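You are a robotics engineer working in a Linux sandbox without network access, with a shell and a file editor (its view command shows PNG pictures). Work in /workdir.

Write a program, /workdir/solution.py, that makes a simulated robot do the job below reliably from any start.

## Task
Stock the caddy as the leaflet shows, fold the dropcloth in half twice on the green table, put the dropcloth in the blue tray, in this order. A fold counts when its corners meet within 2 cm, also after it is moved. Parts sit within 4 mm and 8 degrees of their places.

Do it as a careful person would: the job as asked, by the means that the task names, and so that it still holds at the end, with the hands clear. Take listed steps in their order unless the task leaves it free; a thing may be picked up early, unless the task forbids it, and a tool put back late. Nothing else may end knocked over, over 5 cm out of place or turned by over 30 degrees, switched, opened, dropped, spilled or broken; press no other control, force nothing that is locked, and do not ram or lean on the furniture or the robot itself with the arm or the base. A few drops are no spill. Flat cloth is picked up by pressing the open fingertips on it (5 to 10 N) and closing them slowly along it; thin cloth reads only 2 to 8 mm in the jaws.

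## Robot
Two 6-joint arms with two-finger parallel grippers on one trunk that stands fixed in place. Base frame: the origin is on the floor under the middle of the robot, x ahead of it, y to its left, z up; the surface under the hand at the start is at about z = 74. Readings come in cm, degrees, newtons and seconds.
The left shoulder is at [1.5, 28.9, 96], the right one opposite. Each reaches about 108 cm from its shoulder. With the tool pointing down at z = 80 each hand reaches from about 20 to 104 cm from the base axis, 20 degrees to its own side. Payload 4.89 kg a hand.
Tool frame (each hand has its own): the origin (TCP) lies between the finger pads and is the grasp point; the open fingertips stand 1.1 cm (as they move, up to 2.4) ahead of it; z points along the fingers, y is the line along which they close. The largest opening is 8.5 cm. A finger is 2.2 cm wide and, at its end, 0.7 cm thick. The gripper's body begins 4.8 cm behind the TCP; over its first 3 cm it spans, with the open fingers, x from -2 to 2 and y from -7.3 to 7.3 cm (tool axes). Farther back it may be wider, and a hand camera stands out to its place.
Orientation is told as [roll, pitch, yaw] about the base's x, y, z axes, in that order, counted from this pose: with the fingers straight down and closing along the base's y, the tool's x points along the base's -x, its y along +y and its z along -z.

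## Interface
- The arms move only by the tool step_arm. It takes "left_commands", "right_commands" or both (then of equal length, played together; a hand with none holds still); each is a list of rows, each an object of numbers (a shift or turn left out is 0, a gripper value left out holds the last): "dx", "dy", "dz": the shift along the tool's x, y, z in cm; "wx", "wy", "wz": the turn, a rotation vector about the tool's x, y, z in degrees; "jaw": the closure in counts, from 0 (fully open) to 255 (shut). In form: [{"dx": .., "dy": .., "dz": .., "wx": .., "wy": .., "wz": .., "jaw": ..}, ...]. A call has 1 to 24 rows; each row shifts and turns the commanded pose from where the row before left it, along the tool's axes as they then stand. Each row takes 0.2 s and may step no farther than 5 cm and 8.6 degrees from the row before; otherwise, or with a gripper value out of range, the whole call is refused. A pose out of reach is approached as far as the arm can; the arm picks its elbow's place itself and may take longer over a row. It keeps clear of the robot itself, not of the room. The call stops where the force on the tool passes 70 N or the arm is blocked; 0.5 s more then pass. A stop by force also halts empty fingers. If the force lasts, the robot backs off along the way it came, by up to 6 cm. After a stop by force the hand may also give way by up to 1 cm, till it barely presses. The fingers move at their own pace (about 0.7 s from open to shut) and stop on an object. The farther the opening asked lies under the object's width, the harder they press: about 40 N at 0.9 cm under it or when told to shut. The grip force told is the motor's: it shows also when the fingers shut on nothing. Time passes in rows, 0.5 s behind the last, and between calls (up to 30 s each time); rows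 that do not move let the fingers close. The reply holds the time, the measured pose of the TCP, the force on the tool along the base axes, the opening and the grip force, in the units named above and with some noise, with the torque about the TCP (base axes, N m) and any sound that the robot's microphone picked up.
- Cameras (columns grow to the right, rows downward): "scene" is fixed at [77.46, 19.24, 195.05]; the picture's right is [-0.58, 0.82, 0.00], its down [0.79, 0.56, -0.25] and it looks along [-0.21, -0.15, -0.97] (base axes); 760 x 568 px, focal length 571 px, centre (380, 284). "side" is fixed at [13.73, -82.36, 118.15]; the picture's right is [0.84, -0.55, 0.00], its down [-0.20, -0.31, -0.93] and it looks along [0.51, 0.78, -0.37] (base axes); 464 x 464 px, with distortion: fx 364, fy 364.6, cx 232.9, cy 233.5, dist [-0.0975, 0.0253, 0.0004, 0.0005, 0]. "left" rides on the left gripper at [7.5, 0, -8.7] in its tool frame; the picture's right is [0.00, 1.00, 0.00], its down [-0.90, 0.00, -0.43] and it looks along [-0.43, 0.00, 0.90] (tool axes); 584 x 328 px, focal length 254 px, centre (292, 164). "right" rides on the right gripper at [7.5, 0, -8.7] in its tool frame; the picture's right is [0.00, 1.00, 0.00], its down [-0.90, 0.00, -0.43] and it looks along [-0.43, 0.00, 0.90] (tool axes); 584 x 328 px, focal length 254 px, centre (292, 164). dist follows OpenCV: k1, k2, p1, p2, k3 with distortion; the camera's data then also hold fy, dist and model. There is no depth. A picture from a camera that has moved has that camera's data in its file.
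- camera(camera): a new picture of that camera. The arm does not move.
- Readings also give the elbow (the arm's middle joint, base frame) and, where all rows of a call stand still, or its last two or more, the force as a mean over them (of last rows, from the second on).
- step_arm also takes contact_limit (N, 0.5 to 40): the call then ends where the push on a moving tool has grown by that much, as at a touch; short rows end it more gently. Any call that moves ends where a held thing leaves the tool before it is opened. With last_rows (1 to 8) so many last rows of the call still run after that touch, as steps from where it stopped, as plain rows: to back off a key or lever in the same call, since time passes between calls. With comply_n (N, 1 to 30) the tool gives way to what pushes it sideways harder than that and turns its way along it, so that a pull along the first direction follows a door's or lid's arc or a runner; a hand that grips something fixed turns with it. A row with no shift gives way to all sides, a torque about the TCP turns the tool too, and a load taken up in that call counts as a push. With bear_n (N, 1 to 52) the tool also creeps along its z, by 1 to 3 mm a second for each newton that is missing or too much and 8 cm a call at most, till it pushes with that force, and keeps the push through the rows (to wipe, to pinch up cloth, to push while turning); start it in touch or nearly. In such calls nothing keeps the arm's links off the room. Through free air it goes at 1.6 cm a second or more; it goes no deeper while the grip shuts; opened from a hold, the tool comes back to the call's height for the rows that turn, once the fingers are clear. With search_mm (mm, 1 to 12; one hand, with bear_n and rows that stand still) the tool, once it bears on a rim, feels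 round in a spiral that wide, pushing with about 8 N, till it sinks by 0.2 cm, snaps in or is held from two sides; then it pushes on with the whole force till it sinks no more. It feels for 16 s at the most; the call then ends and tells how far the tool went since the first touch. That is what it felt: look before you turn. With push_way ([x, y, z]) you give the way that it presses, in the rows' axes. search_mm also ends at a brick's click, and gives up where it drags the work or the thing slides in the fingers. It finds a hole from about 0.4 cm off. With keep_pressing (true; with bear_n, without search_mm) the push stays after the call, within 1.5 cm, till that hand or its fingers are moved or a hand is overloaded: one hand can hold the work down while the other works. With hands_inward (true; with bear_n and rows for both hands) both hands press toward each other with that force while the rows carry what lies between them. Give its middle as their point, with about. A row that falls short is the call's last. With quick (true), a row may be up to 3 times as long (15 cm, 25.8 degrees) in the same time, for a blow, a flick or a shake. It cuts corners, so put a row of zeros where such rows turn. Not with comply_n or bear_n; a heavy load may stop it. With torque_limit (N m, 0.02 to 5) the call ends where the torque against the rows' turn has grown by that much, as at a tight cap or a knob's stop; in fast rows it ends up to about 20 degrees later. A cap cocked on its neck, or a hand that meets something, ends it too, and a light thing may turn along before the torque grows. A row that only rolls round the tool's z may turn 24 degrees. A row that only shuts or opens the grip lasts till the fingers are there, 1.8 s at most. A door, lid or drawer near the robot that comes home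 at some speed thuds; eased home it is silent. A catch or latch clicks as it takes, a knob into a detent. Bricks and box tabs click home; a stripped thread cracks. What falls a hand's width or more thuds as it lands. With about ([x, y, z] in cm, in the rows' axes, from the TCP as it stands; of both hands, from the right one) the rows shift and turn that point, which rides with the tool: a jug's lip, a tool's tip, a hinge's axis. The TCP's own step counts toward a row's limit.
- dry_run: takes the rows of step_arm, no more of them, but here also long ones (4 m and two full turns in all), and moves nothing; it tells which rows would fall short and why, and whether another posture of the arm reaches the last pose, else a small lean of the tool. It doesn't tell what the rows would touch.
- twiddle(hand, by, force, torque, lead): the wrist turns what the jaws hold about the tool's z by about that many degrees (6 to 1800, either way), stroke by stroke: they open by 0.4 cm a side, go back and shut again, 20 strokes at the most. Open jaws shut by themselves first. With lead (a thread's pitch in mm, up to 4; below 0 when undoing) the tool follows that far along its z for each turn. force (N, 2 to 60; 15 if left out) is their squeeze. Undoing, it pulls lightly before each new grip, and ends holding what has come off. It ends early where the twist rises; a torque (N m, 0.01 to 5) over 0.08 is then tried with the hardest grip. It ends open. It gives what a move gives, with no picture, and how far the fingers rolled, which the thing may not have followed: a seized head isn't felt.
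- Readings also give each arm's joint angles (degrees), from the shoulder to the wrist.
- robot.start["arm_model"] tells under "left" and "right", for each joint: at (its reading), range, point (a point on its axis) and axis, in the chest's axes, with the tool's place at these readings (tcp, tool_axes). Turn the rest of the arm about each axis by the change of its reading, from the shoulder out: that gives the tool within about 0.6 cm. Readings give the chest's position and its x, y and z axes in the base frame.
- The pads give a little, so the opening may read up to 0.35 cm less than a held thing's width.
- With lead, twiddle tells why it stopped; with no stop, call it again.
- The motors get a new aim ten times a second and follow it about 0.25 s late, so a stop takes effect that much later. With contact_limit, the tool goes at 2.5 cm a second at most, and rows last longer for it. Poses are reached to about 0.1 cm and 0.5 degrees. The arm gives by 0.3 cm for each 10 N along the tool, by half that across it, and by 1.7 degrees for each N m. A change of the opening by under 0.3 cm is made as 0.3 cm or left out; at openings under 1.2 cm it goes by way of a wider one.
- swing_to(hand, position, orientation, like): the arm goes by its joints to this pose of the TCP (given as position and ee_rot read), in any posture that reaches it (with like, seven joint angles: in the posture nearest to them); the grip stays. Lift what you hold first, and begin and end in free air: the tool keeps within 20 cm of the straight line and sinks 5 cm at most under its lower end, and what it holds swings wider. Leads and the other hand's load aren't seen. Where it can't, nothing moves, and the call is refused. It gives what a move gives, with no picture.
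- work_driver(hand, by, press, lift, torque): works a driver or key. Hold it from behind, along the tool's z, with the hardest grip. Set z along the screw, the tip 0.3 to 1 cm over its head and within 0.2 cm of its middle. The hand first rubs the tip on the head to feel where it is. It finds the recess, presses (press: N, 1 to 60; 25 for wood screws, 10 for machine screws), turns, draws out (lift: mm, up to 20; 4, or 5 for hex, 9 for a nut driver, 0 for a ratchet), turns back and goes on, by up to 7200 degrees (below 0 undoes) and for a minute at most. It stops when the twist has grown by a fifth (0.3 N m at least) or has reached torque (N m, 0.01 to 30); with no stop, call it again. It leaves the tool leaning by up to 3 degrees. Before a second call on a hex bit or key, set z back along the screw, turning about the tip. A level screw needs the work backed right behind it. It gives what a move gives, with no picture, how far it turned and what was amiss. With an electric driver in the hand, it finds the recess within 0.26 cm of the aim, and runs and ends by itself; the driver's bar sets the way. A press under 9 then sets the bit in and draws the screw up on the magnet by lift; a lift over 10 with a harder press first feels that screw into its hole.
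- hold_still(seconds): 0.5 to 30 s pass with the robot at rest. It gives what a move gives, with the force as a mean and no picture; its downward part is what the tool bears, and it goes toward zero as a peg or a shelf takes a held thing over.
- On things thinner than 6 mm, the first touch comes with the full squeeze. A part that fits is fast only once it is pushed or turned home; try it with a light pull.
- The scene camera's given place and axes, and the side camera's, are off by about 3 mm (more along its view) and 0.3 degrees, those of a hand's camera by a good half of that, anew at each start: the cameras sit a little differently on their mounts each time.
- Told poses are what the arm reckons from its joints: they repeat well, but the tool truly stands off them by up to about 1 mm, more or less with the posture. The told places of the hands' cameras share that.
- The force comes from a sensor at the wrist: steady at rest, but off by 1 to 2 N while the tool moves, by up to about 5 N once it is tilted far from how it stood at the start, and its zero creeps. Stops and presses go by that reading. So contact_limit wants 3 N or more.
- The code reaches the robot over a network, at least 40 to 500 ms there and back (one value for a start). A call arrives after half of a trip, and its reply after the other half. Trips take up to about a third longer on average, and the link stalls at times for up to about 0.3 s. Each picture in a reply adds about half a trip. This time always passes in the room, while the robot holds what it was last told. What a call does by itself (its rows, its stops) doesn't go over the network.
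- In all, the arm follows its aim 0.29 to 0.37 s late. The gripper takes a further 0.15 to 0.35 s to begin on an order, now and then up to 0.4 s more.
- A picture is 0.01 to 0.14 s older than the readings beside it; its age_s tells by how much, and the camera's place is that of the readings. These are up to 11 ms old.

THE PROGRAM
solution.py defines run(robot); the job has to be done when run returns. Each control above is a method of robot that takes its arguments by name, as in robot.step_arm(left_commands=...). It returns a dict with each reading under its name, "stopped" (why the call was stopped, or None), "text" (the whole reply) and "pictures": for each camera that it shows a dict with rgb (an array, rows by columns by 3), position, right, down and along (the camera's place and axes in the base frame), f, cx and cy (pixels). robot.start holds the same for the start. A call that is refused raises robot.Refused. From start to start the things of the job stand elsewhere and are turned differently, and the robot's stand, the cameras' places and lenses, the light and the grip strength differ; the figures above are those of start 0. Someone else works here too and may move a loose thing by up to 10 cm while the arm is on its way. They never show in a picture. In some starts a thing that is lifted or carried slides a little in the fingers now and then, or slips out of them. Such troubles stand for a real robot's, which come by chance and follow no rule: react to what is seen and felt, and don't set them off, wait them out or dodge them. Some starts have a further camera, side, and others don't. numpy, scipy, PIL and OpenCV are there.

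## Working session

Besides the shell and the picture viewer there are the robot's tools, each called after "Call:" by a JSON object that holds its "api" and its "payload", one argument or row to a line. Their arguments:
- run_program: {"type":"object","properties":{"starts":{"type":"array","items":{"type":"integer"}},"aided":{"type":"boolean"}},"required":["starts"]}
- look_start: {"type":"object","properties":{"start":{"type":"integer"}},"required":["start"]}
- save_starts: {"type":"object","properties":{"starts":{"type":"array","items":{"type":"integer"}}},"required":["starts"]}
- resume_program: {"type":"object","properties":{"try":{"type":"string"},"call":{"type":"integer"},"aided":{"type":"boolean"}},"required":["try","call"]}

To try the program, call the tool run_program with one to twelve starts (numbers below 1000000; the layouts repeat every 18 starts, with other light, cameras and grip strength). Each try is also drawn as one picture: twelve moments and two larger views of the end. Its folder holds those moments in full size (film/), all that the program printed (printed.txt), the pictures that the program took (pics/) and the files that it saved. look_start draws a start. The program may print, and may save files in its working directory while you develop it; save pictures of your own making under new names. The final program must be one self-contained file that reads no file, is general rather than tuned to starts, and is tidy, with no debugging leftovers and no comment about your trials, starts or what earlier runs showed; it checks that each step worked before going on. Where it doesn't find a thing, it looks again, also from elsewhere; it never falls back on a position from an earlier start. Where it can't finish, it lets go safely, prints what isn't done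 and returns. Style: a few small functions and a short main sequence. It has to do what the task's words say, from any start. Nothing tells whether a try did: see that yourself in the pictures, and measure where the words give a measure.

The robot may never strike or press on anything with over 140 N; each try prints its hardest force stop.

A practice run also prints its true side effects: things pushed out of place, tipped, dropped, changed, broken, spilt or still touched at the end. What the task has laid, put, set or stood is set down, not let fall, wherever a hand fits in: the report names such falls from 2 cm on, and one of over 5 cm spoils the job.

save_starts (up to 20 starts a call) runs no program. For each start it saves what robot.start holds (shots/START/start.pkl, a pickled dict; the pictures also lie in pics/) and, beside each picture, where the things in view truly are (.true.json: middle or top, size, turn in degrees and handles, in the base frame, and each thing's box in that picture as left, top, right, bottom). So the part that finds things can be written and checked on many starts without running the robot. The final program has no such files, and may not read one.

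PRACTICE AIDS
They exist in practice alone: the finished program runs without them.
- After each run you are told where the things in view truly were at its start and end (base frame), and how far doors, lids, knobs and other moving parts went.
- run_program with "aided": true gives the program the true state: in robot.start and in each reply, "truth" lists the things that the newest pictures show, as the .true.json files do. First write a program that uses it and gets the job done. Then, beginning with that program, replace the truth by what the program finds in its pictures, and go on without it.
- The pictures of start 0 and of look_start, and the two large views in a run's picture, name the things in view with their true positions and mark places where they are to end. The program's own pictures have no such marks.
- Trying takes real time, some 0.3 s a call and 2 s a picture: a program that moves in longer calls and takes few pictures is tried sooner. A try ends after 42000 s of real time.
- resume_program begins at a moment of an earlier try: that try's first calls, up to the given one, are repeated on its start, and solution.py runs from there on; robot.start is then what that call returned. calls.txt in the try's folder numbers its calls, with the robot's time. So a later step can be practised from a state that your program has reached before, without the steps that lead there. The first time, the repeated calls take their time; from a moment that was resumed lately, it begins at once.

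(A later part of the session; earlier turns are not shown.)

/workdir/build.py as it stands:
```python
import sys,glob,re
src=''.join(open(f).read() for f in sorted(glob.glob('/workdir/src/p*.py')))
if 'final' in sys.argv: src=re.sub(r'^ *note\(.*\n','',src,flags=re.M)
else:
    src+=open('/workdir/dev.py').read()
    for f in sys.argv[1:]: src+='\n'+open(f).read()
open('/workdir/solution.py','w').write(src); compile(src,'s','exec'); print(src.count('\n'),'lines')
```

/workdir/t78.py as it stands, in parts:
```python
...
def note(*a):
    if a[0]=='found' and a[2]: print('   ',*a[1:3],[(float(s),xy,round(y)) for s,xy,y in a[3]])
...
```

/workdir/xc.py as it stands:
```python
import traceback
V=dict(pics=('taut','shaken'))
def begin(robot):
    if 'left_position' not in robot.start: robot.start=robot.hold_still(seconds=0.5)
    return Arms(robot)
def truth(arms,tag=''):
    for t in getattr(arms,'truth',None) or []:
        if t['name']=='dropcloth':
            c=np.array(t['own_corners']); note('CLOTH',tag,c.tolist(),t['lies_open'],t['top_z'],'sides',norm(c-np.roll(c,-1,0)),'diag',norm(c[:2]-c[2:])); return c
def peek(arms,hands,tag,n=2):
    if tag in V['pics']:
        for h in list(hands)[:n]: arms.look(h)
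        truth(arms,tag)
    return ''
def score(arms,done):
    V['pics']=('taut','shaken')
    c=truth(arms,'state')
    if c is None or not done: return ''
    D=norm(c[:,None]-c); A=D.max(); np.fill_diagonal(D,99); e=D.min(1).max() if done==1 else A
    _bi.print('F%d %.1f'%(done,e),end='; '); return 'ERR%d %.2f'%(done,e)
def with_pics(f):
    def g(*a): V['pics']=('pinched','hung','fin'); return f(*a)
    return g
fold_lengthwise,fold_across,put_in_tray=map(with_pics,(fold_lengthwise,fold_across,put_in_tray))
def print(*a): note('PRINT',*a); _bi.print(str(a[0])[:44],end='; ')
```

```bash
cd /workdir && sed -n 250,590p src/p6_cloth.py
```

```text
        if max(map(abs, lack.values())) < 2.5:
            break
        play(arms, {hand: np.outer((1, 0, 0), (0, 0, -0.03 * lack[hand])) for hand in pinches})


def pinch_up(arms, pinches, force=8, bunch=2.5):
    """Gather the cloth between the hovering fingertips and lift it a little; they may not close on a thicker bunch."""
    note("", peek(arms, pinches, "over"))
    press_on(arms, pinches, force)
    gather(arms, pinches)
    bunched = any(arms.width(hand) > bunch and arms.squeeze(hand) > 10 for hand in pinches)
    arms.follow({hand: [shifted(arms.aim[hand], (0, 0, 2.5 * (not bunched)))] for hand in pinches}, step=1)
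    note("PINCH", [(hand[0], pinch.xy, pinch.yaw, arms.width(hand), arms.squeeze(hand)) for hand, pinch in pinches.items()], bunched, peek(arms, pinches, "pinched"))
    if bunched or not all(holds_cloth(arms, hand) and arms.width(hand) > 0.145 for hand in pinches):
        let_go_of_cloth(arms, pinches)
        raise Missed("the fingers did not get a clean hold of it")


def take_hold(arms, pinches, **pinching):
    hover(arms, pinches)
    pinch_up(arms, pinches, **pinching)


def take_fin(arms, pinches):
    """Drag the doubled cloth by its fold till both layers stand up as a fin, and take that at the open edge.

    The pinches are those after the drag.
    """
    def dragged(by):
        return {hand: pinch._replace(xy=pinch.xy + (by - FIN_DRAG) * way) for hand, pinch in pinches.items()}

    way = unit(pinches[LEFT].xy - pinches[RIGHT].xy)
    hover(arms, dragged(0))
    pinch_up(arms, {LEFT: dragged(0)[LEFT]})
    for start, end, height in ((0, FIN_DRAG, 5), (FIN_DRAG, FIN_DRAG + 3, 7)):
        arms.grip([RIGHT], FIN_OPENING)
        arms.go(in_turn([{hand: fingertips_at(pinch.xy, height, tool_axes(pinch.yaw))
                          for hand, pinch in dragged(by).items()} for by in (start, end)]), step=2)
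        note("", peek(arms, [RIGHT], "fin"))
        pinch = dragged(end)[RIGHT]
        arms.move(RIGHT, fingertips_at(pinch.xy, 0.8, tool_axes(pinch.yaw), FIN_OPENING), step=1.5)
        gather(arms, {RIGHT: pinch})
        arms.follow({RIGHT: [shifted(arms.aim[RIGHT], (0, 0, 2))]}, step=0.6)
        note("FIN", arms.width(LEFT), arms.width(RIGHT), arms.squeeze(RIGHT), peek(arms, [RIGHT], "fin"))
        if arms.width(RIGHT) > ONE_LAYER + 0.03:
            return
    let_go_of_cloth(arms, HANDS)
    raise Missed("the fingers did not get hold of both layers")


def let_go_of_cloth(arms, hands):
    note("RELEASE", [(hand[0], *fingertips_of(arms, hand), arms.width(hand)) for hand in hands])
    arms.grip(hands, 3.2)
    arms.go({hand: retreat(hand, arms.aim[hand]) for hand in hands}, step=(1.5, 4), width=4.5)


def lead(arms, stages, step):
    """Move the hands that hold the cloth through stages."""
    if stages:
        arms.go(in_turn(stages), step=step)
        if not all(holds_cloth(arms, hand) for hand in stages[0]):
            raise Setback("the cloth has slipped out of the fingers")


def choose(arms, bench, plans):
    """The first plan that has room and is in reach, or None."""
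    for plan in plans:
        if possible(arms, bench, plan.hold.ways(arms, plan.lifting + plan.laying)):
            return plan
    return None


def handle(arms, plan, take=take_hold, **pinching):
    """Pinch the cloth, lift it and lay it as planned."""
    if plan is None:
        raise Setback("there is no room to handle it")
    note("PLAN", V.get("kind"), [pinch.xy for pinch in plan.hold.pinches.values()], plan.hold.facing, plan.hold.span, [pose.place for pose in plan.lifting[-1].values()], [pose.place for pose in (plan.lifting + plan.laying)[-1].values()], [(pinch.yaw + pinch.turn) for pinch in plan.hold.pinches.values()])
    fresh = {hand: pinch for hand, pinch in plan.hold.pinches.items() if pinch.opening}
    if fresh:
        take(arms, fresh, **pinching)
    lead(arms, plan.lifting, 3.8)
    note("", peek(arms, plan.hold.pinches, "hung", 1))
    lead(arms, plan.laying, 2.5)


def put_down(arms, bench):
    """After a setback: lay the cloth on the free table if a hand still holds it; a second hand lets go first."""
    holder = next((hand for hand in HANDS if holds_cloth(arms, hand)), None)
    for hand in HANDS:
        if hand != holder:
            arms.grip([hand], max(arms.width(hand), 3.2))
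            park(arms, bench, hand)
    if holder:
        hold, middle = Hold({holder: kept(arms, holder, None)}), vec(bench.caddy[0] + 10, lane(bench))
        lift = max(fingertips_of(arms, holder)[1], 30)
        stages = [hold.at(hold.middle, lift, 0), hold.at(middle - (8, 0), 55), hold.at(middle + (14, 0), 4)]
        arms.go(in_turn(stages), step=3)
        let_go_of_cloth(arms, [holder])


# ---------------------------------------------------------------- opening the cloth

def pinch_tip(hand, tip, way=1):
    return pinch_at(hand, tip.xy + tip.inward * 4.1, tip.inward * way, 0, 5.5)


def within_reach(arms, bench, hand, pinches):
    return (pinch for pinch in pinches if possible(arms, bench, {hand: approach(arms.aim[hand], pinch)}))


def first_xs(bench):
    """Where to hang the cloth before it is drawn onto the table: beyond the near edge, if the arms reach there."""
    return max(bench.corner[0] - 8, 19) + vec(0, 3, 8, 14)


def first_pinches(sheet, liking):
    """Pinches of the left hand at the cloth's tips and then anywhere along its outline.

    The tips come first that are most like a corner and lie farthest along the liking.
    """
    tips = sorted(sheet.tips, key=lambda tip: -tip.quality - tip.xy @ liking)
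    border = [Tip(xy, unit(sheet.middle - xy), 0, 9) for xy in sheet.outline[::50]]
    return [pinch_tip(LEFT, tip, way) for places in (tips, border) for way, tip in product((1, -1), places)]


def far_pinches(hand, sheet, held):
    """Pinches at the tips that lie farthest from the place where the cloth is held."""
    tips = sorted((tip for tip in sheet.tips if norm(tip.xy - held) > 21),
                  key=lambda tip: 1.5 * min(tip.flaw, 2) - norm(tip.xy - held))
    return [pinch_tip(hand, tip, way) for tip, way in product(tips, (1, -1))]


def edge_pinches(hand, sheet, held):
    """Pinches at the flat corners from which an edge runs straight to the place where the cloth is held.

    Each has the yaw that lets the cloth hang from that edge, and the turn that lets it hang from the other one.
    """
    side = SIDE[hand]
    for tip in sorted(sheet.tips, key=lambda tip: norm(tip.xy - held)):
        run, edge = straight_run(sheet.outline, tip.xy, side, 18) - tip.xy, held - tip.xy
        note("edge?", tip.xy, tip.flaw, norm(edge), edge[0], norm(run), unit(run) @ unit(edge))
        if tip.flaw < 1 and edge[0] > 12 and norm(run) > 10 and unit(run) @ unit(edge) > 0.93:
            if 20 < norm(edge) < 34.8:
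                xy = tip.xy + 1.8 * unit(run) + 3.6 * toward(heading(run) + 90 * side)
                yield from (pinch_at(hand, xy, run, yaw * side, 5, 90 * side) for yaw in (-90, 90))
            elif 34.8 <= norm(edge) < 49:
                slant = toward(heading(tip.inward) - 30 * side)
                yield pinch_at(hand, tip.xy + 4.1 * tip.inward, slant, -150 * side, 5.5, 180 * side)


def trailing_plans(bench, hand, pinches):
    """Ways to hang the cloth from one hand and draw it over the table, so that its lowest corner trails."""
    cx, cy, _ = bench.caddy
    for pinch in pinches:
        for x, short in product(first_xs(bench), (0, 6)):
            hold, start = Hold({hand: pinch}), vec(x, lane(bench) - 9 * SIDE[hand])
            end = vec(max(cx + 40, 80) - short, cy + (56 if hand == LEFT else 36))
            yield Plan(hold, hold.lifting(start, 58), hold.drawing(bench, start, end, 49, 17))


def hanging_plans(arms, bench, holder, turning, pinches):
    """Ways for the free hand to take a second corner, and for both hands to hang the cloth between them."""
    hand = OTHER[holder]
    for pinch in within_reach(arms, bench, hand, pinches):
        for less, x in product((0, 30) if turning else (0,), (36, 44)):
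            held = kept(arms, holder, turning - less * SIDE[holder])
            hold = Hold({holder: held, hand: pinch}, 0, fingertips_of(arms, holder)[1])
            place = vec(max(x, bench.corner[0] + 4), bench.caddy[1] + 45)
            yield Plan(hold, hold.lifting(place, 50 if hold.span < 36 else 42), [])


def pull_taut(arms):
    """Draw the hands apart till the cloth between them is just taut; returns how far apart they are then."""
    def apart(by, shares=(0.5, -0.5)):
        return {hand: [shifted(arms.aim[hand], (0, by * share, 0))] for hand, share in zip(HANDS, shares)}

    def tension():
        return (arms.force(RIGHT)[1] - arms.force(LEFT)[1]) / 2

    if tension() < 3:
        slack = max(1, 55 - present_hold(arms, HANDS).span)
        ways = (apart(slack * part, shares) for part, shares in product((1, 0.4), ((0.5, -0.5), (0, -1), (1, 0))))
        arms.follow(next(filter(arms.reaches, ways), apart(0)), step=0.3, contact_limit=3.5)
    note("TAUT", present_hold(arms, HANDS).span, tension())
    arms.follow(apart(-np.clip(0.12 * (tension() - 2), 0, 2)))
    note("EASED", present_hold(arms, HANDS).span, tension(), peek(arms, HANDS, "taut", 1))
    return present_hold(arms, HANDS).span


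def spreading_plans(arms, bench, span, hand):
    """Ways to draw the cloth that hangs between the hands onto the table, with its edge on this hand's side clear."""
    cx, cy, _ = bench.caddy
    if span > 36:
        hang, low, right = 30, 7, cy + 19
        if hand == LEFT:
            right = np.clip(corners_of(bench.tray)[:, 1].min() - 5 - span, cy + 15, right)
        ends = [(vec(cx + far, right + side + span / 2), 0) for side, far in product((0, 2, 4, 7), (28, 24))]
    else:
        hang, low = 45, 4
        fars = np.arange(max(cx + 39, 81), cx + 29, -3)
        ends = ((vec(far, cy + side), facing) for far, facing, side in product(fars, (0, 7, 14), range(36, 54, 2))
                if lies_clear(bench, vec(far, cy + side) - 3 * toward(facing), toward(facing), 38, CLOTH_WIDTH))
    for end, facing in ends:
        hold = present_hold(arms, HANDS, facing)
        for x in first_xs(bench) if possible(arms, bench, in_turn([hold.at(end, 20), hold.at(end, low)])) else ():
            start = end - toward(facing) * (end[0] - x) / toward(facing)[0]
            yield Plan(hold, [hold.at(start, hang + 7)], hold.drawing(bench, start, end, hang, low))


def pass_on(arms, bench, sheet, holder, turning):
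    """Spread the cloth between the holder and a new corner, which is then kept; if none lies well, trail it instead.

    Returns the hand that holds it and the turn which that hand needs next, None after trailing.
    """
    hand, held = OTHER[holder], fingertips_of(arms, holder)[0]
    pinches = far_pinches(hand, sheet, held) if turning is None else edge_pinches(hand, sheet, held)
    plan = choose(arms, bench, hanging_plans(arms, bench, holder, turning or 0, pinches))
    if plan is None and turning is not None:
        park(arms, bench, hand)
        handle(arms, choose(arms, bench, trailing_plans(bench, holder, [kept(arms, holder, None)])))
        return holder, None
    handle(arms, plan)
    handle(arms, choose(arms, bench, spreading_plans(arms, bench, pull_taut(arms), hand)))
    let_go_of_cloth(arms, [holder])
    return hand, plan.hold.pinches[hand].next_turn


def open_out(arms, bench, sheet, liking):
    """Pass the cloth from corner to corner between the hands till it lies flat, or its layers prove not to part."""
    park(arms, bench, RIGHT)
    pinches = within_reach(arms, bench, LEFT, first_pinches(sheet, liking))
    handle(arms, choose(arms, bench, trailing_plans(bench, LEFT, pinches)))
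    holder, turning, thick = LEFT, None, 0
    for _ in range(12):
        sheet = look_past(arms, bench, holder)
        thick = thick + 1 if arms.width(holder) > ONE_LAYER else 0
        if find_hem(sheet) is not None or thick > 4:
            break
        try:
            holder, turning = pass_on(arms, bench, sheet, holder, turning)
        except Missed as setback:
            print(f"dropcloth: {setback}")
    let_go_of_cloth(arms, [holder])


# ---------------------------------------------------------------- folding the cloth

def folding_plans(bench, ends, length, lanes, finish):
    """Ways to pinch both ends of a fold line, hang the cloth doubled from it and draw it back onto the table."""
    along, hang = unit(ends[0] - ends[1]), length / 2 - 2.5
    for x, y, yaws, tilt in product(first_xs(bench), lanes, ((90, -90), (90, 90), (-90, 90), (-90, -90)), (25, 10)):
        start, end = vec(x, y), vec(finish, y)
        hold = Hold({hand: pinch_at(hand, point - SIDE[hand] * 2 * along, -SIDE[hand] * along, yaw, 4.4)
                     for hand, point, yaw in zip(HANDS, ends, yaws)}, 0, 0, 0.4)
        if lies_clear(bench, end + (3, 0), vec(1, 0), finish - bench.corner[0], norm(ends[0] - ends[1]) + 1):
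            yield Plan(hold, hold.lifting(start, hang + 5), hold.drawing(bench, start, end, hang, 1.2, tilt))


def folded_corners(sheet, folds):
    """The cloth's near left and right, then far left and right corner, if it has the shape of so many folds."""
    corners, misfit = fit_rectangle(sheet.outline)
    pairs = corners[np.argsort(corners[:, 0])].reshape(2, 2, 2)
    near, far = corners = np.array([pair[np.argsort(-pair[:, 1])] for pair in pairs])
    deeper, wider = norm(far - near) - FOLDED_SIZE[folds][0], norm(near[0] - near[1]) - FOLDED_SIZE[folds][1]
    apart = np.hypot(np.maximum(deeper, 0).sum(), max(wider, 0))
    note("FOLD", folds, norm(far - near), norm(corners[:, 0] - corners[:, 1]), misfit, "apart", apart)
    return corners if misfit < 1 and apart < 2 and min(*deeper, wider) > -1.1 else None


def fold_lengthwise(arms, bench, hem):
    """Make the first fold, half the cloth's length from the hem."""
    ends = hem + toward(heading(hem[0] - hem[1]) - 90) * CLOTH_LENGTH / 2
    finish = np.clip(62, bench.corner[0] + 29, bench.corner[0] + 36)
    plans = folding_plans(bench, ends, CLOTH_LENGTH, lane(bench) + vec(0, 2, -2), finish)
    handle(arms, choose(arms, bench, plans), bunch=0.55)
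    let_go_of_cloth(arms, HANDS)


def fold_across(arms, bench, corners):
    """Make the second fold, and lay it so that there is room to turn it toward the tray."""
    lanes = bench.caddy[1] + vec(31, 34, 37, 40)
    in_line = bench.tray.xy[0] + 35 * np.sin(np.radians(bench.tray.yaw))
    finish = np.clip(in_line - 5, max(bench.corner[0] + 22, 48), min(bench.corner[0] + 36, 72))
    ends = corners.mean(1)[::-1]
    plans = folding_plans(bench, ends + FIN_DRAG * unit(ends[0] - ends[1]), CLOTH_WIDTH, lanes, finish)
    handle(arms, choose(arms, bench, plans), take_fin)
    let_go_of_cloth(arms, HANDS)


def carrying_plans(bench, corners):
    """Ways for the left hand to take all layers by the second fold, and to draw them low over the tray's rim."""
    near, far = corners.mean(1)
    inward, way = unit(near - far), toward(bench.tray.yaw + 90)
    for last, yaw in product((7.5, 7.2, 6.8), (0, 180)):
        hold = Hold({LEFT: pinch_at(LEFT, far + 0.7 * inward, inward, yaw, 5)._replace(bias=inward)}, bench.tray.yaw)
        lifting = [hold.at(hold.middle - 3 * inward, 3, 0.1), hold.at(hold.middle - 5 * inward + 9 * way, 3.5, 0.5),
                   hold.at(bench.tray.xy - 22 * way, 5.5)]
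        laying = [hold.at(bench.tray.xy + ahead * way, height)
                  for ahead, height in ((-16, 6.5), (-7, 6.5), (3, 3.5), (last, 1.3))]
        yield Plan(hold, lifting, laying)


def put_in_tray(arms, bench, corners):
    park(arms, bench, RIGHT)
    find_tray(arms, bench)
    handle(arms, choose(arms, bench, carrying_plans(bench, corners)), force=10)
    let_go_of_cloth(arms, [LEFT])
    find_tray(arms, bench)
    sheet = see_cloth(look_down(arms, {LEFT: bench.tray.xy + (5, 0)}, 45), bench)
    note("IN TRAY", sheet and (sheet.area, gap(sheet.outline @ np.eye(2, 3) + (0, 0, TABLE + 2), [bench.tray]).max(), fit_rectangle(sheet.outline)))
    if not (sheet and 340 < sheet.area < 520
            and gap(sheet.outline @ np.eye(2, 3) + (0, 0, TABLE + 2), [bench.tray]).max() < 0.5):
        raise Setback("it does not lie folded in the tray")


def stow_cloth(arms, bench):
    """Open the cloth, fold it twice and put it in the tray; begin again wherever it does not look as it should."""
    insist(find_tray, arms, bench)
    steps, done, setbacks = (fold_lengthwise, fold_across, put_in_tray), 0, 0
    likings = chain([vec(0, 0.02)], cycle([vec(-0.07, -0.02), vec(-0.07, 0.02)]))
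    while done < len(steps):
        try:
            sheet = look_at_cloth(arms, bench)
            corners = folded_corners(sheet, done) if done else find_hem(sheet)
            note("STATE", done, corners is not None, score(arms, done))
            if corners is not None and setbacks < 4:
                steps[done](arms, bench, corners)
                done, setbacks = done + 1, 0
            elif arms.reading["time_s"] < PATIENCE:
                done, setbacks = 0, 0
                open_out(arms, bench, sheet, next(likings))
            else:
                raise Unfinished("the dropcloth would not open and fold cleanly")
        except Setback as setback:
            print(f"dropcloth: {setback}")
            setbacks += 1
            if setbacks > 8:
                raise Unfinished(str(setback)) from setback
            insist(put_down, arms, bench)
            insist(find_tray, arms, bench)
```

```bash
cd /workdir && cp solution.py final_0425.py && cat > x10.py <<'E'
def print(*a): note('PRINT',*a); _bi.print(str(a[0])[:60],end='; ')
class Late(Exception): pass
_choose=choose
def choose(arms,bench,plans):
    V['kind']=k=plans.__name__
    if _tm.time()-_T0>(310+(25 if k in('folding_plans','carrying_plans','spreading_plans') else 0))*60: raise Late()
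    p=_choose(arms,bench,plans)
    if p: _bi.print(k[0],end='')
    return p
_stow=stow_cloth
def stow_cloth(arms,bench):
    note('STOCKED',[p.seated for p in bench.parts]); _stow(arms,bench); note('DONE',bench.tray)
_run=run
def run(robot):
    try: _run(robot)
    except Late: _bi.print('late')
    except Exception as e: note('EXC',traceback.format_exc()); _bi.print('EXC',repr(e)[:90])
E
python3 build.py xc.py x10.py && grep -n "truth" solution.py | cut -c1-110 && cat src/p4_stock.py
```

```text
1870 lines
1272:    note("sheet", sheet.area, sheet.whole, [(tip.xy, tip.flaw) for tip in sheet.tips if tip.flaw < 1.2], 
1286:    note("sheet", sheet.area, sheet.whole, [(tip.xy, tip.flaw) for tip in sheet.tips if tip.flaw < 1.2], 
1816:    r=self.robot.camera(camera=hand); d=r['pictures'][hand]; _N[0]+=1; tag=_who(); self.truth=r.get('trut
1817:    _pk.dump(dict(pic=d,truth=r.get('truth'),tcp=tuple(self.pose(hand)),w=self.width(hand),tag=tag,hand=h
1833:def truth(arms,tag=''):
1834:    for t in getattr(arms,'truth',None) or []:
1840:        truth(arms,tag)
1844:    c=truth(arms,'state')

# ---------------------------------------------------------------- stocking the caddy

CARRY = TABLE + 14
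Grasp = namedtuple("Grasp", "tool hover over exit")


class Part:
    """A part, its seat in the caddy's frame, and the height at which it meets that seat."""

    def __init__(self, name, shape, colour, seat, rim, rivals=()):
        self.name, self.shape, self.tint, self.rivals = name, shape, colour, rivals
        self.seat, self.rim = vec(*seat), rim
        self.pose, self.held, self.seated = None, None, False


def leaflet_parts(patches):
    """The parts in the leaflet's order; each pot belongs in the well behind the patch of its colour."""
    white = patches[(patches[:, 2] - norm(patches[:, :2])).argmax()]
    return [Part("sanding block", BLOCK, white + (0.03, -0.02, -1.1), SLOT, CADDY_TOP),
            Part("tape roll", TAPE, white + (-0.49, 0.49, -0.4), HUB, TABLE + 2.4),
            Part("filler bottle", BOTTLE, white + (0.62, -0.85, -0.7), HUB, TABLE + 2.4),
            *(Part("roller sleeve", SLEEVE, white + (0.03, -0.58, -0.4), peg, TABLE + 6) for peg in PEGS),
            *(Part("sample pot", POT, patch, (WELL_X, y), CADDY_TOP, patches) for patch, y in zip(patches, WELLS_Y))]


def solid_of(shape, pose):
    if lies(pose):
        return Solid(middle_of(shape, pose)[:2], heading(pose.axes[:, 2]), vec(shape.height / 2, shape.radius), 0,
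                     TABLE, TABLE + 2 * shape.radius)
    radius = shape.radius + 0.07 * (shape is POT)
    return Solid(pose.place[:2], heading(pose.axes[:, 0]), vec(*shape.half), radius,
                 pose.place[2], pose.place[2] + shape.height)


class Bench:
    """Where the caddy, the parts and the furniture were last seen."""

    def __init__(self, caddy, corner, shelf, parts):
        self.caddy, self.corner, self.shelf, self.parts, self.tray = caddy, corner, shelf, parts, None

    def in_caddy(self, xy, z):
        return Pose(placed(vec(*xy, z), self.caddy[:2], self.caddy[2]), spin(self.caddy[2]))

    def caddy_solids(self):
        blocks = [((0, 0), (9.2, 13), 0, CADDY_FLOOR), ((-5.4, 0), (3.8, 13), 0, CADDY_TOP),
                  (SLOT, (5.2, 1.9), 0, CADDY_TOP), *((peg, (0, 0), 0.35, TABLE + 6) for peg in PEGS)]
        return [Solid(self.in_caddy(xy, 0).place[:2], self.caddy[2], vec(*half), radius, TABLE, top)
                for xy, half, radius, top in blocks]

    def stocked_caddy(self):
        return Solid(self.caddy[:2], self.caddy[2], vec(9.2, 13), 0, TABLE, CADDY_FLOOR + 10)

    def part_solids(self, without=None):
        poses = [(part, self.in_caddy(part.seat, CADDY_FLOOR) if part.seated else part.pose) for part in self.parts]
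        return [solid_of(part.shape, pose) for part, pose in poses if pose and part is not without]

    def furniture(self):
        """The table, and the leaflet's stand with its shelf, legs and sloping board."""
        return [Solid(self.corner + (35, 63), 0, vec(35, 63), 0, 0, TABLE),
                Solid(self.shelf + (10, 0), 0, vec(10, 22.4), 0, SHELF_TOP - 1.8, SHELF_TOP),
                *(Solid(self.shelf + (12.5, y), 0, vec(10, 1.2), 0, TABLE, SHELF_TOP) for y in (-19.2, 19.2)),
                Solid(self.shelf + (11, 0), 0, vec(10, 21.5), 0, SHELF_TOP, SHELF_TOP + 27, 0.72)]

    def solids(self, without=None):
        return self.furniture() + self.caddy_solids() + self.part_solids(without)


def survey_views(arms, caddy):
    """Pictures that together cover the table around the caddy."""
    rise(arms, RIGHT)
    eyes = ((2, 4, 38, 18), (4, 25, 40, 15), (18, 22, 40, 10), (18, 4, 40, 10), (22, -9, 35, 12))
    return [arms.view(RIGHT, vec(caddy[:2] + (x, y), TABLE + z), 0, pitch, 1.5) for x, y, z, pitch in eyes]


def rise(arms, hand, height=CARRY + 4.5):
    """Lift a hand over the things on the table; near an end of its reach it is drawn toward the middle."""
    if arms.aim[hand].place[2] < height - 0.5:
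        inward = vec(unit(SHOULDER[hand] + (50, 0) - arms.aim[hand].place[:2]), 0)
        poses = [shifted(at_height(arms.aim[hand], height), inward * draw) for draw in (0, 4, 9)]
        arms.move(hand, next((pose for pose in poses if arms.reaches({hand: [pose]})), poses[0]), step=3)


def study_bench(arms):
    """Find the caddy, calibrate the right camera on it, then find the furniture and the parts."""
    arms.camera_error[RIGHT] = np.zeros(6)
    arms.move(LEFT, Pose(vec(45, 45, 108), tool_axes()))
    for eye in ((42, -35), (58, -35), (45, -10), (35, -55), (45, 15)):
        first = arms.view(RIGHT, vec(*eye, TABLE + 48), width=1.5)
        caddy = find_caddy([first], vec(*eye) + (8, 0), (28, 32))
        if caddy is not None:
            break
    else:
        raise Setback("the caddy was not found")
    views = ((-3, -4, 30, 70, 15), (-3, 4, 30, -70, 15), (-5, 0, 34, 0, 20))
    close = [arms.view(RIGHT, vec(caddy[:2] + (x, y), TABLE + z), yaw, pitch) for x, y, z, yaw, pitch in views]
    wide = survey_views(arms, caddy)
    caddy, arms.camera_error[RIGHT] = calibrate([first, wide[0], *close], caddy)
    pictures = [picture.correct(arms.camera_error[RIGHT]) for picture in [first, *close, *wide]]
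    bench = Bench(caddy, *find_furniture(pictures, caddy), leaflet_parts(patch_tints(close[-1], caddy)))
    note("bench", bench.caddy, bench.corner - caddy[:2], bench.shelf - caddy[:2])
    find_parts(pictures, bench)
    return bench


def missing_parts(bench):
    return [part for part in bench.parts if not (part.seated or part.pose)]


def find_parts(pictures, bench):
    """Note where each missing part stands, or where it lies if it is one that can roll over."""
    low, high = bench.corner + (2.6, -1), vec(bench.shelf[0] + 4, bench.caddy[1] + 45)
    for lying in (False, True):
        for part in missing_parts(bench):
            if not (lying and part.shape.flank is None):
                others = bench.part_solids() + [bench.stocked_caddy()] * lying
                found = find_resting(pictures, part, lying, (low + high) / 2, (high - low) / 2, 0.2)
                part.pose = next((pose for pose in found if gap(middle_of(part.shape, pose), others) > 1), None)


def survey(arms, bench):
    """Find all loose parts anew; for those that do not show, look closer, farther and under the shelf."""
    pictures = survey_views(arms, bench.caddy)
    locate_caddy(pictures[0], bench, bench.part_solids())
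    for part in bench.parts:
        part.pose = None
    find_parts(pictures, bench)
    for x, y, z, pitch in ((14, -6, 22, -28), (14, 16, 22, -28), (14, 2, 30, 5),
                           (12, 22, 30, 5), (-4, 20, 30, 5), (14, 38, 36, 5)):
        if missing_parts(bench):
            find_parts([arms.view(RIGHT, vec(bench.caddy[:2] + (x, y), TABLE + z), 0, pitch)], bench)


def locate_caddy(picture, bench, solids):
    caddy, quality = fit_caddy([picture], bench.caddy, solids)
    note("caddy", caddy, quality)
    if quality < 0.6:
        caddy = find_caddy([picture], bench.caddy[:2], (13, 13))
    if caddy is None:
        raise Setback("the caddy is not where it was")
    bench.caddy = caddy


def locate_part(arms, bench, part):
    """Measure a part from close above, or at a slant if it does not show from there."""
    if part.pose is None:
        raise Setback("it was not found")
    rise(arms, RIGHT)
    xy = middle_of(part.shape, part.pose)[:2]
    for back, height, pitch in ((8, 26.5, 0), (23, 22, -28)):
        eye = vec(min(xy[0], bench.shelf[0]) - back, xy[1], TABLE + height)
        picture = arms.view(RIGHT, eye, 0, pitch, part.shape.width + 1.4)
        found = find_resting([picture], part, lies(part.pose), xy, (1.5, 1.5), 0.1)
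        if found:
            part.pose = found[0]
            return
    raise Setback("it is no longer where it was")


def lying_grasp_poses(shape, pose):
    """Tool poses, each with a cost, that would hold a lying part at a slant, so that it can be stood up."""
    for side, slant, share in product((1, -1), (45, 55, 35, 25), (0.55, 0.65, 0.4)):
        yaw = heading(side * pose.axes[:, 2])
        axes = tool_axes(yaw, side * slant)
        pad = pose.place + pose.axes[:, 2] * shape.height * share + (0, 0, 0.4)
        cost = abs(yaw) / 400 + abs(slant - 45) / 50 + abs(share - 0.55)
        yield cost, Pose(pad - axes[:, 2] * (fingertip(shape.width) - 1), axes)


def grasp_poses(shape, pose, lean):
    """Tool poses that would hold a standing part, each with a cost for being awkward or off the wanted lean."""
    yaws, offsets, rolls = range(-120, 121, 15), (0,), (0,)
    if shape is BLOCK:
        yaws = [wrap(heading(pose.axes[:, 0]) + flip) for flip in (0, 180)]
        offsets, rolls = (0, -1.5, 1.5, -3, 3, -3.8, 3.8), (0, -7, 7)
    sides = (-4.38, 4.38) if shape is TAPE else (0,)
    pitches = (0, -15, 15, -30, 30, -45, 45, -60, 60)
    for yaw, pitch, roll, offset, side, share in product(yaws, pitches, rolls, offsets, sides, (1, 0.7)):
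        axes = tool_axes(yaw, pitch, roll)
        pad = pose.place + placed(vec(offset, side, shape.height - shape.depth * share + 1), (0, 0), yaw)
        cost = (abs(yaw) / 400 + abs(offset) / 15 + abs(pitch - lean) / 50
                + 0.5 * bool(pitch - lean or roll) + 0.7 * (1 - share))
        yield cost, Pose(pad - axes[:, 2] * (fingertip(shape.width) - 1), axes)


def check_grasp(bench, part, tool):
    """The way to and from a grasp, and the least room that the hand and the part have on it."""
    shape, solids = part.shape, bench.solids(part)
    hand = spread_out(tool, hand_points(shape.width + 1.4))
    body = hand[(hand - tool.place) @ tool.axes[:, 2] < -5]
    back = -6 * tool.axes[:, 2]
    over = back + (0, 0, max(0, CARRY - hand[:, 2].min() - back[2]))
    room = min(gap(hand, solids).min(), gap(body, [solid_of(shape, part.pose)]).min(),
               forearm_room(RIGHT, tool, solids),
               *(gap(hand + back + (over - back) * share, solids).min() for share in (0, 0.3, 0.6)))
    rim = spread_out(part.pose, np.concatenate([shape.top[:, 0], shape.top[:, 0] * (1, 1, not lies(part.pose))]))
    overlap = rim[:, 0].max() - bench.shelf[0] + 1.2 if rim[:, 1].min() < bench.shelf[1] + 23.5 else 0
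    exits = [vec(0, 0, 0.4)]
    if overlap > 0:
        exits = [vec(-overlap, overlap * slant, 0.4) for slant in (0, -0.6, 0.6, -1.2, 1.2, -2, 2)]
    both = np.concatenate([hand, rim])
    rooms = [min(gap(both + way + (0, 0, lift), solids).min() for lift in (0, 3, 6)) for way in exits]
    best = int(np.argmax(np.minimum(rooms, 0.8)))
    return min(room, rooms[best]), Grasp(tool, shifted(tool, back), shifted(tool, over), exits[best])


def plan_grasp(arms, bench, part, lean=0):
    """The least awkward grasp that has room and is in reach, or None."""
    rated = []
    tools = lying_grasp_poses(part.shape, part.pose) if lies(part.pose) else grasp_poses(part.shape, part.pose, lean)
    for cost, tool in sorted(tools, key=lambda entry: entry[0]):
        if len(rated) > 6 and max(entry[0] for entry in rated) > 1.1 - cost:
            break
        room, grasp = check_grasp(bench, part, tool)
        if room > 0.25:
            rated.append((min(room, 1.1) - cost, room, grasp))
    for _, room, grasp in sorted(rated, key=lambda entry: -entry[0])[:25]:
        lifted = shifted(grasp.tool, grasp.exit + (0, 0, CARRY - TABLE))
        if arms.reaches({RIGHT: [grasp.over, grasp.hover, grasp.tool, lifted]}):
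            note("grasp", part.name, room, grasp.tool.place, grasp.tool.axes[:, 2], heading(-grasp.tool.axes[:, 0]), grasp.exit)
            return grasp
    return None


def holds(arms, part):
    return abs(arms.width(RIGHT) - part.shape.width) < 0.4 and arms.squeeze(RIGHT) > 4


def pick_up(arms, part, grasp):
    """Take a part and lift it over the others; its pose in the tool frame goes into part.held."""
    shape = part.shape
    arms.move(RIGHT, grasp.over, width=shape.width + 1.4)
    if arms.feel(RIGHT, grasp.hover, grasp.tool):
        guesses = [shifted(part.pose, vec(shift, 0)) for shift in around(0.4)]
        pose, quality = best_fit([arms.look(RIGHT)], shape, guesses, RESTING)
        note("before closing", pose.place - part.pose.place, quality)
        if quality > FAIR_FIT - (0.22 if lies(pose) else 0.1) and norm(pose.place - part.pose.place) < 0.6:
            arms.grip([RIGHT], shape.width - (0.4 if shape is TAPE else 0.7))
    if not holds(arms, part):
        arms.grip([RIGHT], shape.width + 1.4)
        arms.move(RIGHT, grasp.hover, grasp.over, step=1.5)
        raise Setback("the fingers did not get hold of it")
    part.held, part.pose = relative(grasp.tool, part.pose), None
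    out = shifted(grasp.tool, grasp.exit)
    up = shifted(out, (0, 0, CARRY - TABLE - grasp.exit[2]))
    arms.move(RIGHT, out, out, up, up, step=(0.8, 1, 3, 1))


def carrying(held, pose):
    """The tool pose that brings a held part to this pose."""
    return compose(pose, relative(held, Pose(np.zeros(3), np.eye(3))))


def plan_release(arms, bench, part, spot, turns):
    """Of the part's possible turns at a spot, the one that leaves the hand most room; None if there is none."""
    hand, solids, rated = hand_points(part.shape.width + 0.8), bench.solids(part), []
    for angle in turns:
        tool = carrying(part.held, Pose(spot.place, spot.axes @ spin(angle)))
        room = min(gap(spread_out(tool, hand), solids).min(), forearm_room(RIGHT, tool, solids))
        if room > 0.05:
            rated.append((min(room, 0.7) - abs(wrap(heading(tool.axes[:, 1]) - 90)) / 100, angle, tool))
    for _, angle, tool in sorted(rated, key=lambda entry: -entry[0])[:12]:
        if arms.reaches({RIGHT: [shifted(tool, (0, 0, CARRY - spot.place[2])), tool]}):
            return angle
    return None


def measure_held(arms, bench, part):
    """Measure the part in the fingers and the caddy under it in one picture."""
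    if not holds(arms, part):
        raise Setback("it slipped out of the fingers")
    picture = arms.look(RIGHT)
    held, quality = find_in_hand(picture, part.shape, part.held)
    note("held", held.place - part.held.place, turn_between(part.held.axes, held.axes), quality)
    if quality > FAIR_FIT:
        part.held = held
    locate_caddy(picture, bench, bench.part_solids() + [solid_of(part.shape, compose(picture.tool, part.held))])


def insert(arms, bench, part):
    """Lower the held part into its seat; tells whether it went in."""
    turns = (0, 180) if part.shape is BLOCK else range(0, 360, 5)
    angle = plan_release(arms, bench, part, bench.in_caddy(part.seat, CADDY_FLOOR), turns)
    if angle is None:
        return False

    def tool(xy, z):
        spot = bench.in_caddy(xy, z)
        return carrying(part.held, Pose(spot.place, spot.axes @ spin(angle)))

    for shift in [vec(0, 0), *around(0.14)[:5]]:
        arms.move(RIGHT, tool((WELL_X, part.seat[1]), CARRY), step=4)
        measure_held(arms, bench, part)
        above, start = tool(part.seat + shift, CARRY), tool(part.seat + shift, part.rim + 0.7)
        arms.move(RIGHT, above, above, start, step=2.5)
        error = vec((compose(arms.pose(RIGHT), part.held).place - compose(start, part.held).place)[:2], 0)
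        end = shifted(tool(part.seat + shift, CADDY_FLOOR - 0.7), -error)
        arms.feel(RIGHT, shifted(start, -error), end, limit=5, step=0.3)
        foot = compose(arms.pose(RIGHT), part.held).place[2]
        note("insert", part.name, shift, error, foot)
        if holds(arms, part) and foot < (part.rim + 0.35 if part.shape is TAPE else CADDY_FLOOR + 0.8):
            return True
        arms.move(RIGHT, above, above, step=2)
    return False


def let_go(arms, part):
    arms.grip([RIGHT], part.shape.width + 0.8)
    part.held = None
    clear = shifted(arms.aim[RIGHT], -6 * arms.aim[RIGHT].axes[:, 2])
    arms.move(RIGHT, clear, at_height(clear, max(clear.place[2], CARRY + 4.5)), step=(2, 3))


def set_aside(arms, bench, part, *keep_free):
    """Stand the held part on the roomiest free spot of the table."""
    spots = level_grid(bench.caddy[:2] + (13, 12), (14, 18), TABLE + 2, 2).reshape(-1, 3)
    shelf = Solid(bench.shelf + (7, 0), 0, vec(10, 24), 0, TABLE, SHELF_TOP)
    cloth_side = Solid(bench.caddy[:2] + (0, 56), 0, vec(60, 30), 0, TABLE, SHELF_TOP)
    room = gap(spots, bench.caddy_solids()[1:] + bench.part_solids(part) + [shelf, cloth_side, *keep_free]
               + [bench.caddy_solids()[0]._replace(top=SHELF_TOP)])
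    for index in np.argsort(-room)[:40]:
        spot = Pose(vec(spots[index, :2], TABLE), np.eye(3))
        angle = plan_release(arms, bench, part, spot, (0, 180) if part.shape is BLOCK else range(0, 360, 15))
        if angle is not None:
            down = carrying(part.held, Pose(spot.place, spin(angle)))
            above = shifted(down, (0, 0, CARRY - TABLE))
            arms.move(RIGHT, at_height(arms.aim[RIGHT], max(arms.aim[RIGHT].place[2], above.place[2])), above, above,
                      shifted(down, (0, 0, 2.5)), step=3)
            arms.feel(RIGHT, shifted(down, (0, 0, -0.3)), limit=4, step=0.3)
            part.pose = Pose(spot.place, spin(angle))
            return let_go(arms, part)
    raise Unfinished(f"there is no room to put the {part.name} down")


def is_seated(pictures, bench, part):
    seat = bench.in_caddy(part.seat, CADDY_FLOOR)
    pose, quality = fit_part(pictures, part.shape, seat, (0.3, 0.3, 0.2, 1, 1, 2), bench.part_solids(part))
    note("seated?", part.name, pose.place - seat.place, quality)
    return quality > 0.42 and norm(pose.place - seat.place) < 0.7


def make_room(arms, bench, part):
    """Move the nearest loose neighbour of a part out of the way."""
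    others = [other for other in bench.parts if other.pose and other is not part]
    way_in = Solid(part.pose.place[:2] - (6, 0), 0, vec(6, 0), 5, TABLE - 20, SHELF_TOP + 20)
    for other in sorted(others, key=lambda other: gap(other.pose.place, [way_in]))[:3]:
        locate_part(arms, bench, other)
        grasp = plan_grasp(arms, bench, other)
        if grasp:
            pick_up(arms, other, grasp)
            return set_aside(arms, bench, other, way_in)
    raise Setback("there is no room to take hold of it")


def advance(arms, bench, part):
    """Bring a part into its seat, or at least a step nearer to that."""
    locate_part(arms, bench, part)
    upright = Pose(bench.in_caddy(part.seat, CADDY_FLOOR + part.shape.height - part.shape.depth + 1).place, tool_axes())
    lean = 0 if arms.reaches({RIGHT: [at_height(upright, CARRY), upright]}) else 15
    grasp = plan_grasp(arms, bench, part, lean)
    if grasp is None:
        return make_room(arms, bench, part)
    pick_up(arms, part, grasp)
    if grasp.tool.axes[2, 2] > -toward(lean + 2)[0] or not insert(arms, bench, part):
        return set_aside(arms, bench, part)
    let_go(arms, part)
    part.seated = is_seated([arms.look(RIGHT)], bench, part)


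def recover(arms, bench):
    """After a setback: put down what is held and look the table over again."""
    for part in bench.parts:
        if part.held and holds(arms, part):
            set_aside(arms, bench, part)
        part.held = None
    survey(arms, bench)


def stock_caddy(arms, bench):
    """Seat the parts in the leaflet's order; one that will not go in is tried again after the others."""
    for part in bench.parts * 2:
        for _ in range(6):
            try:
                if not part.seated:
                    advance(arms, bench, part)
            except Setback as setback:
                print(f"{part.name}: {setback}")
                insist(recover, arms, bench)
    left_over = [part.name for part in bench.parts if not part.seated]
    if left_over:
        raise Unfinished(f"not in the caddy: {', '.join(left_over)}")
```

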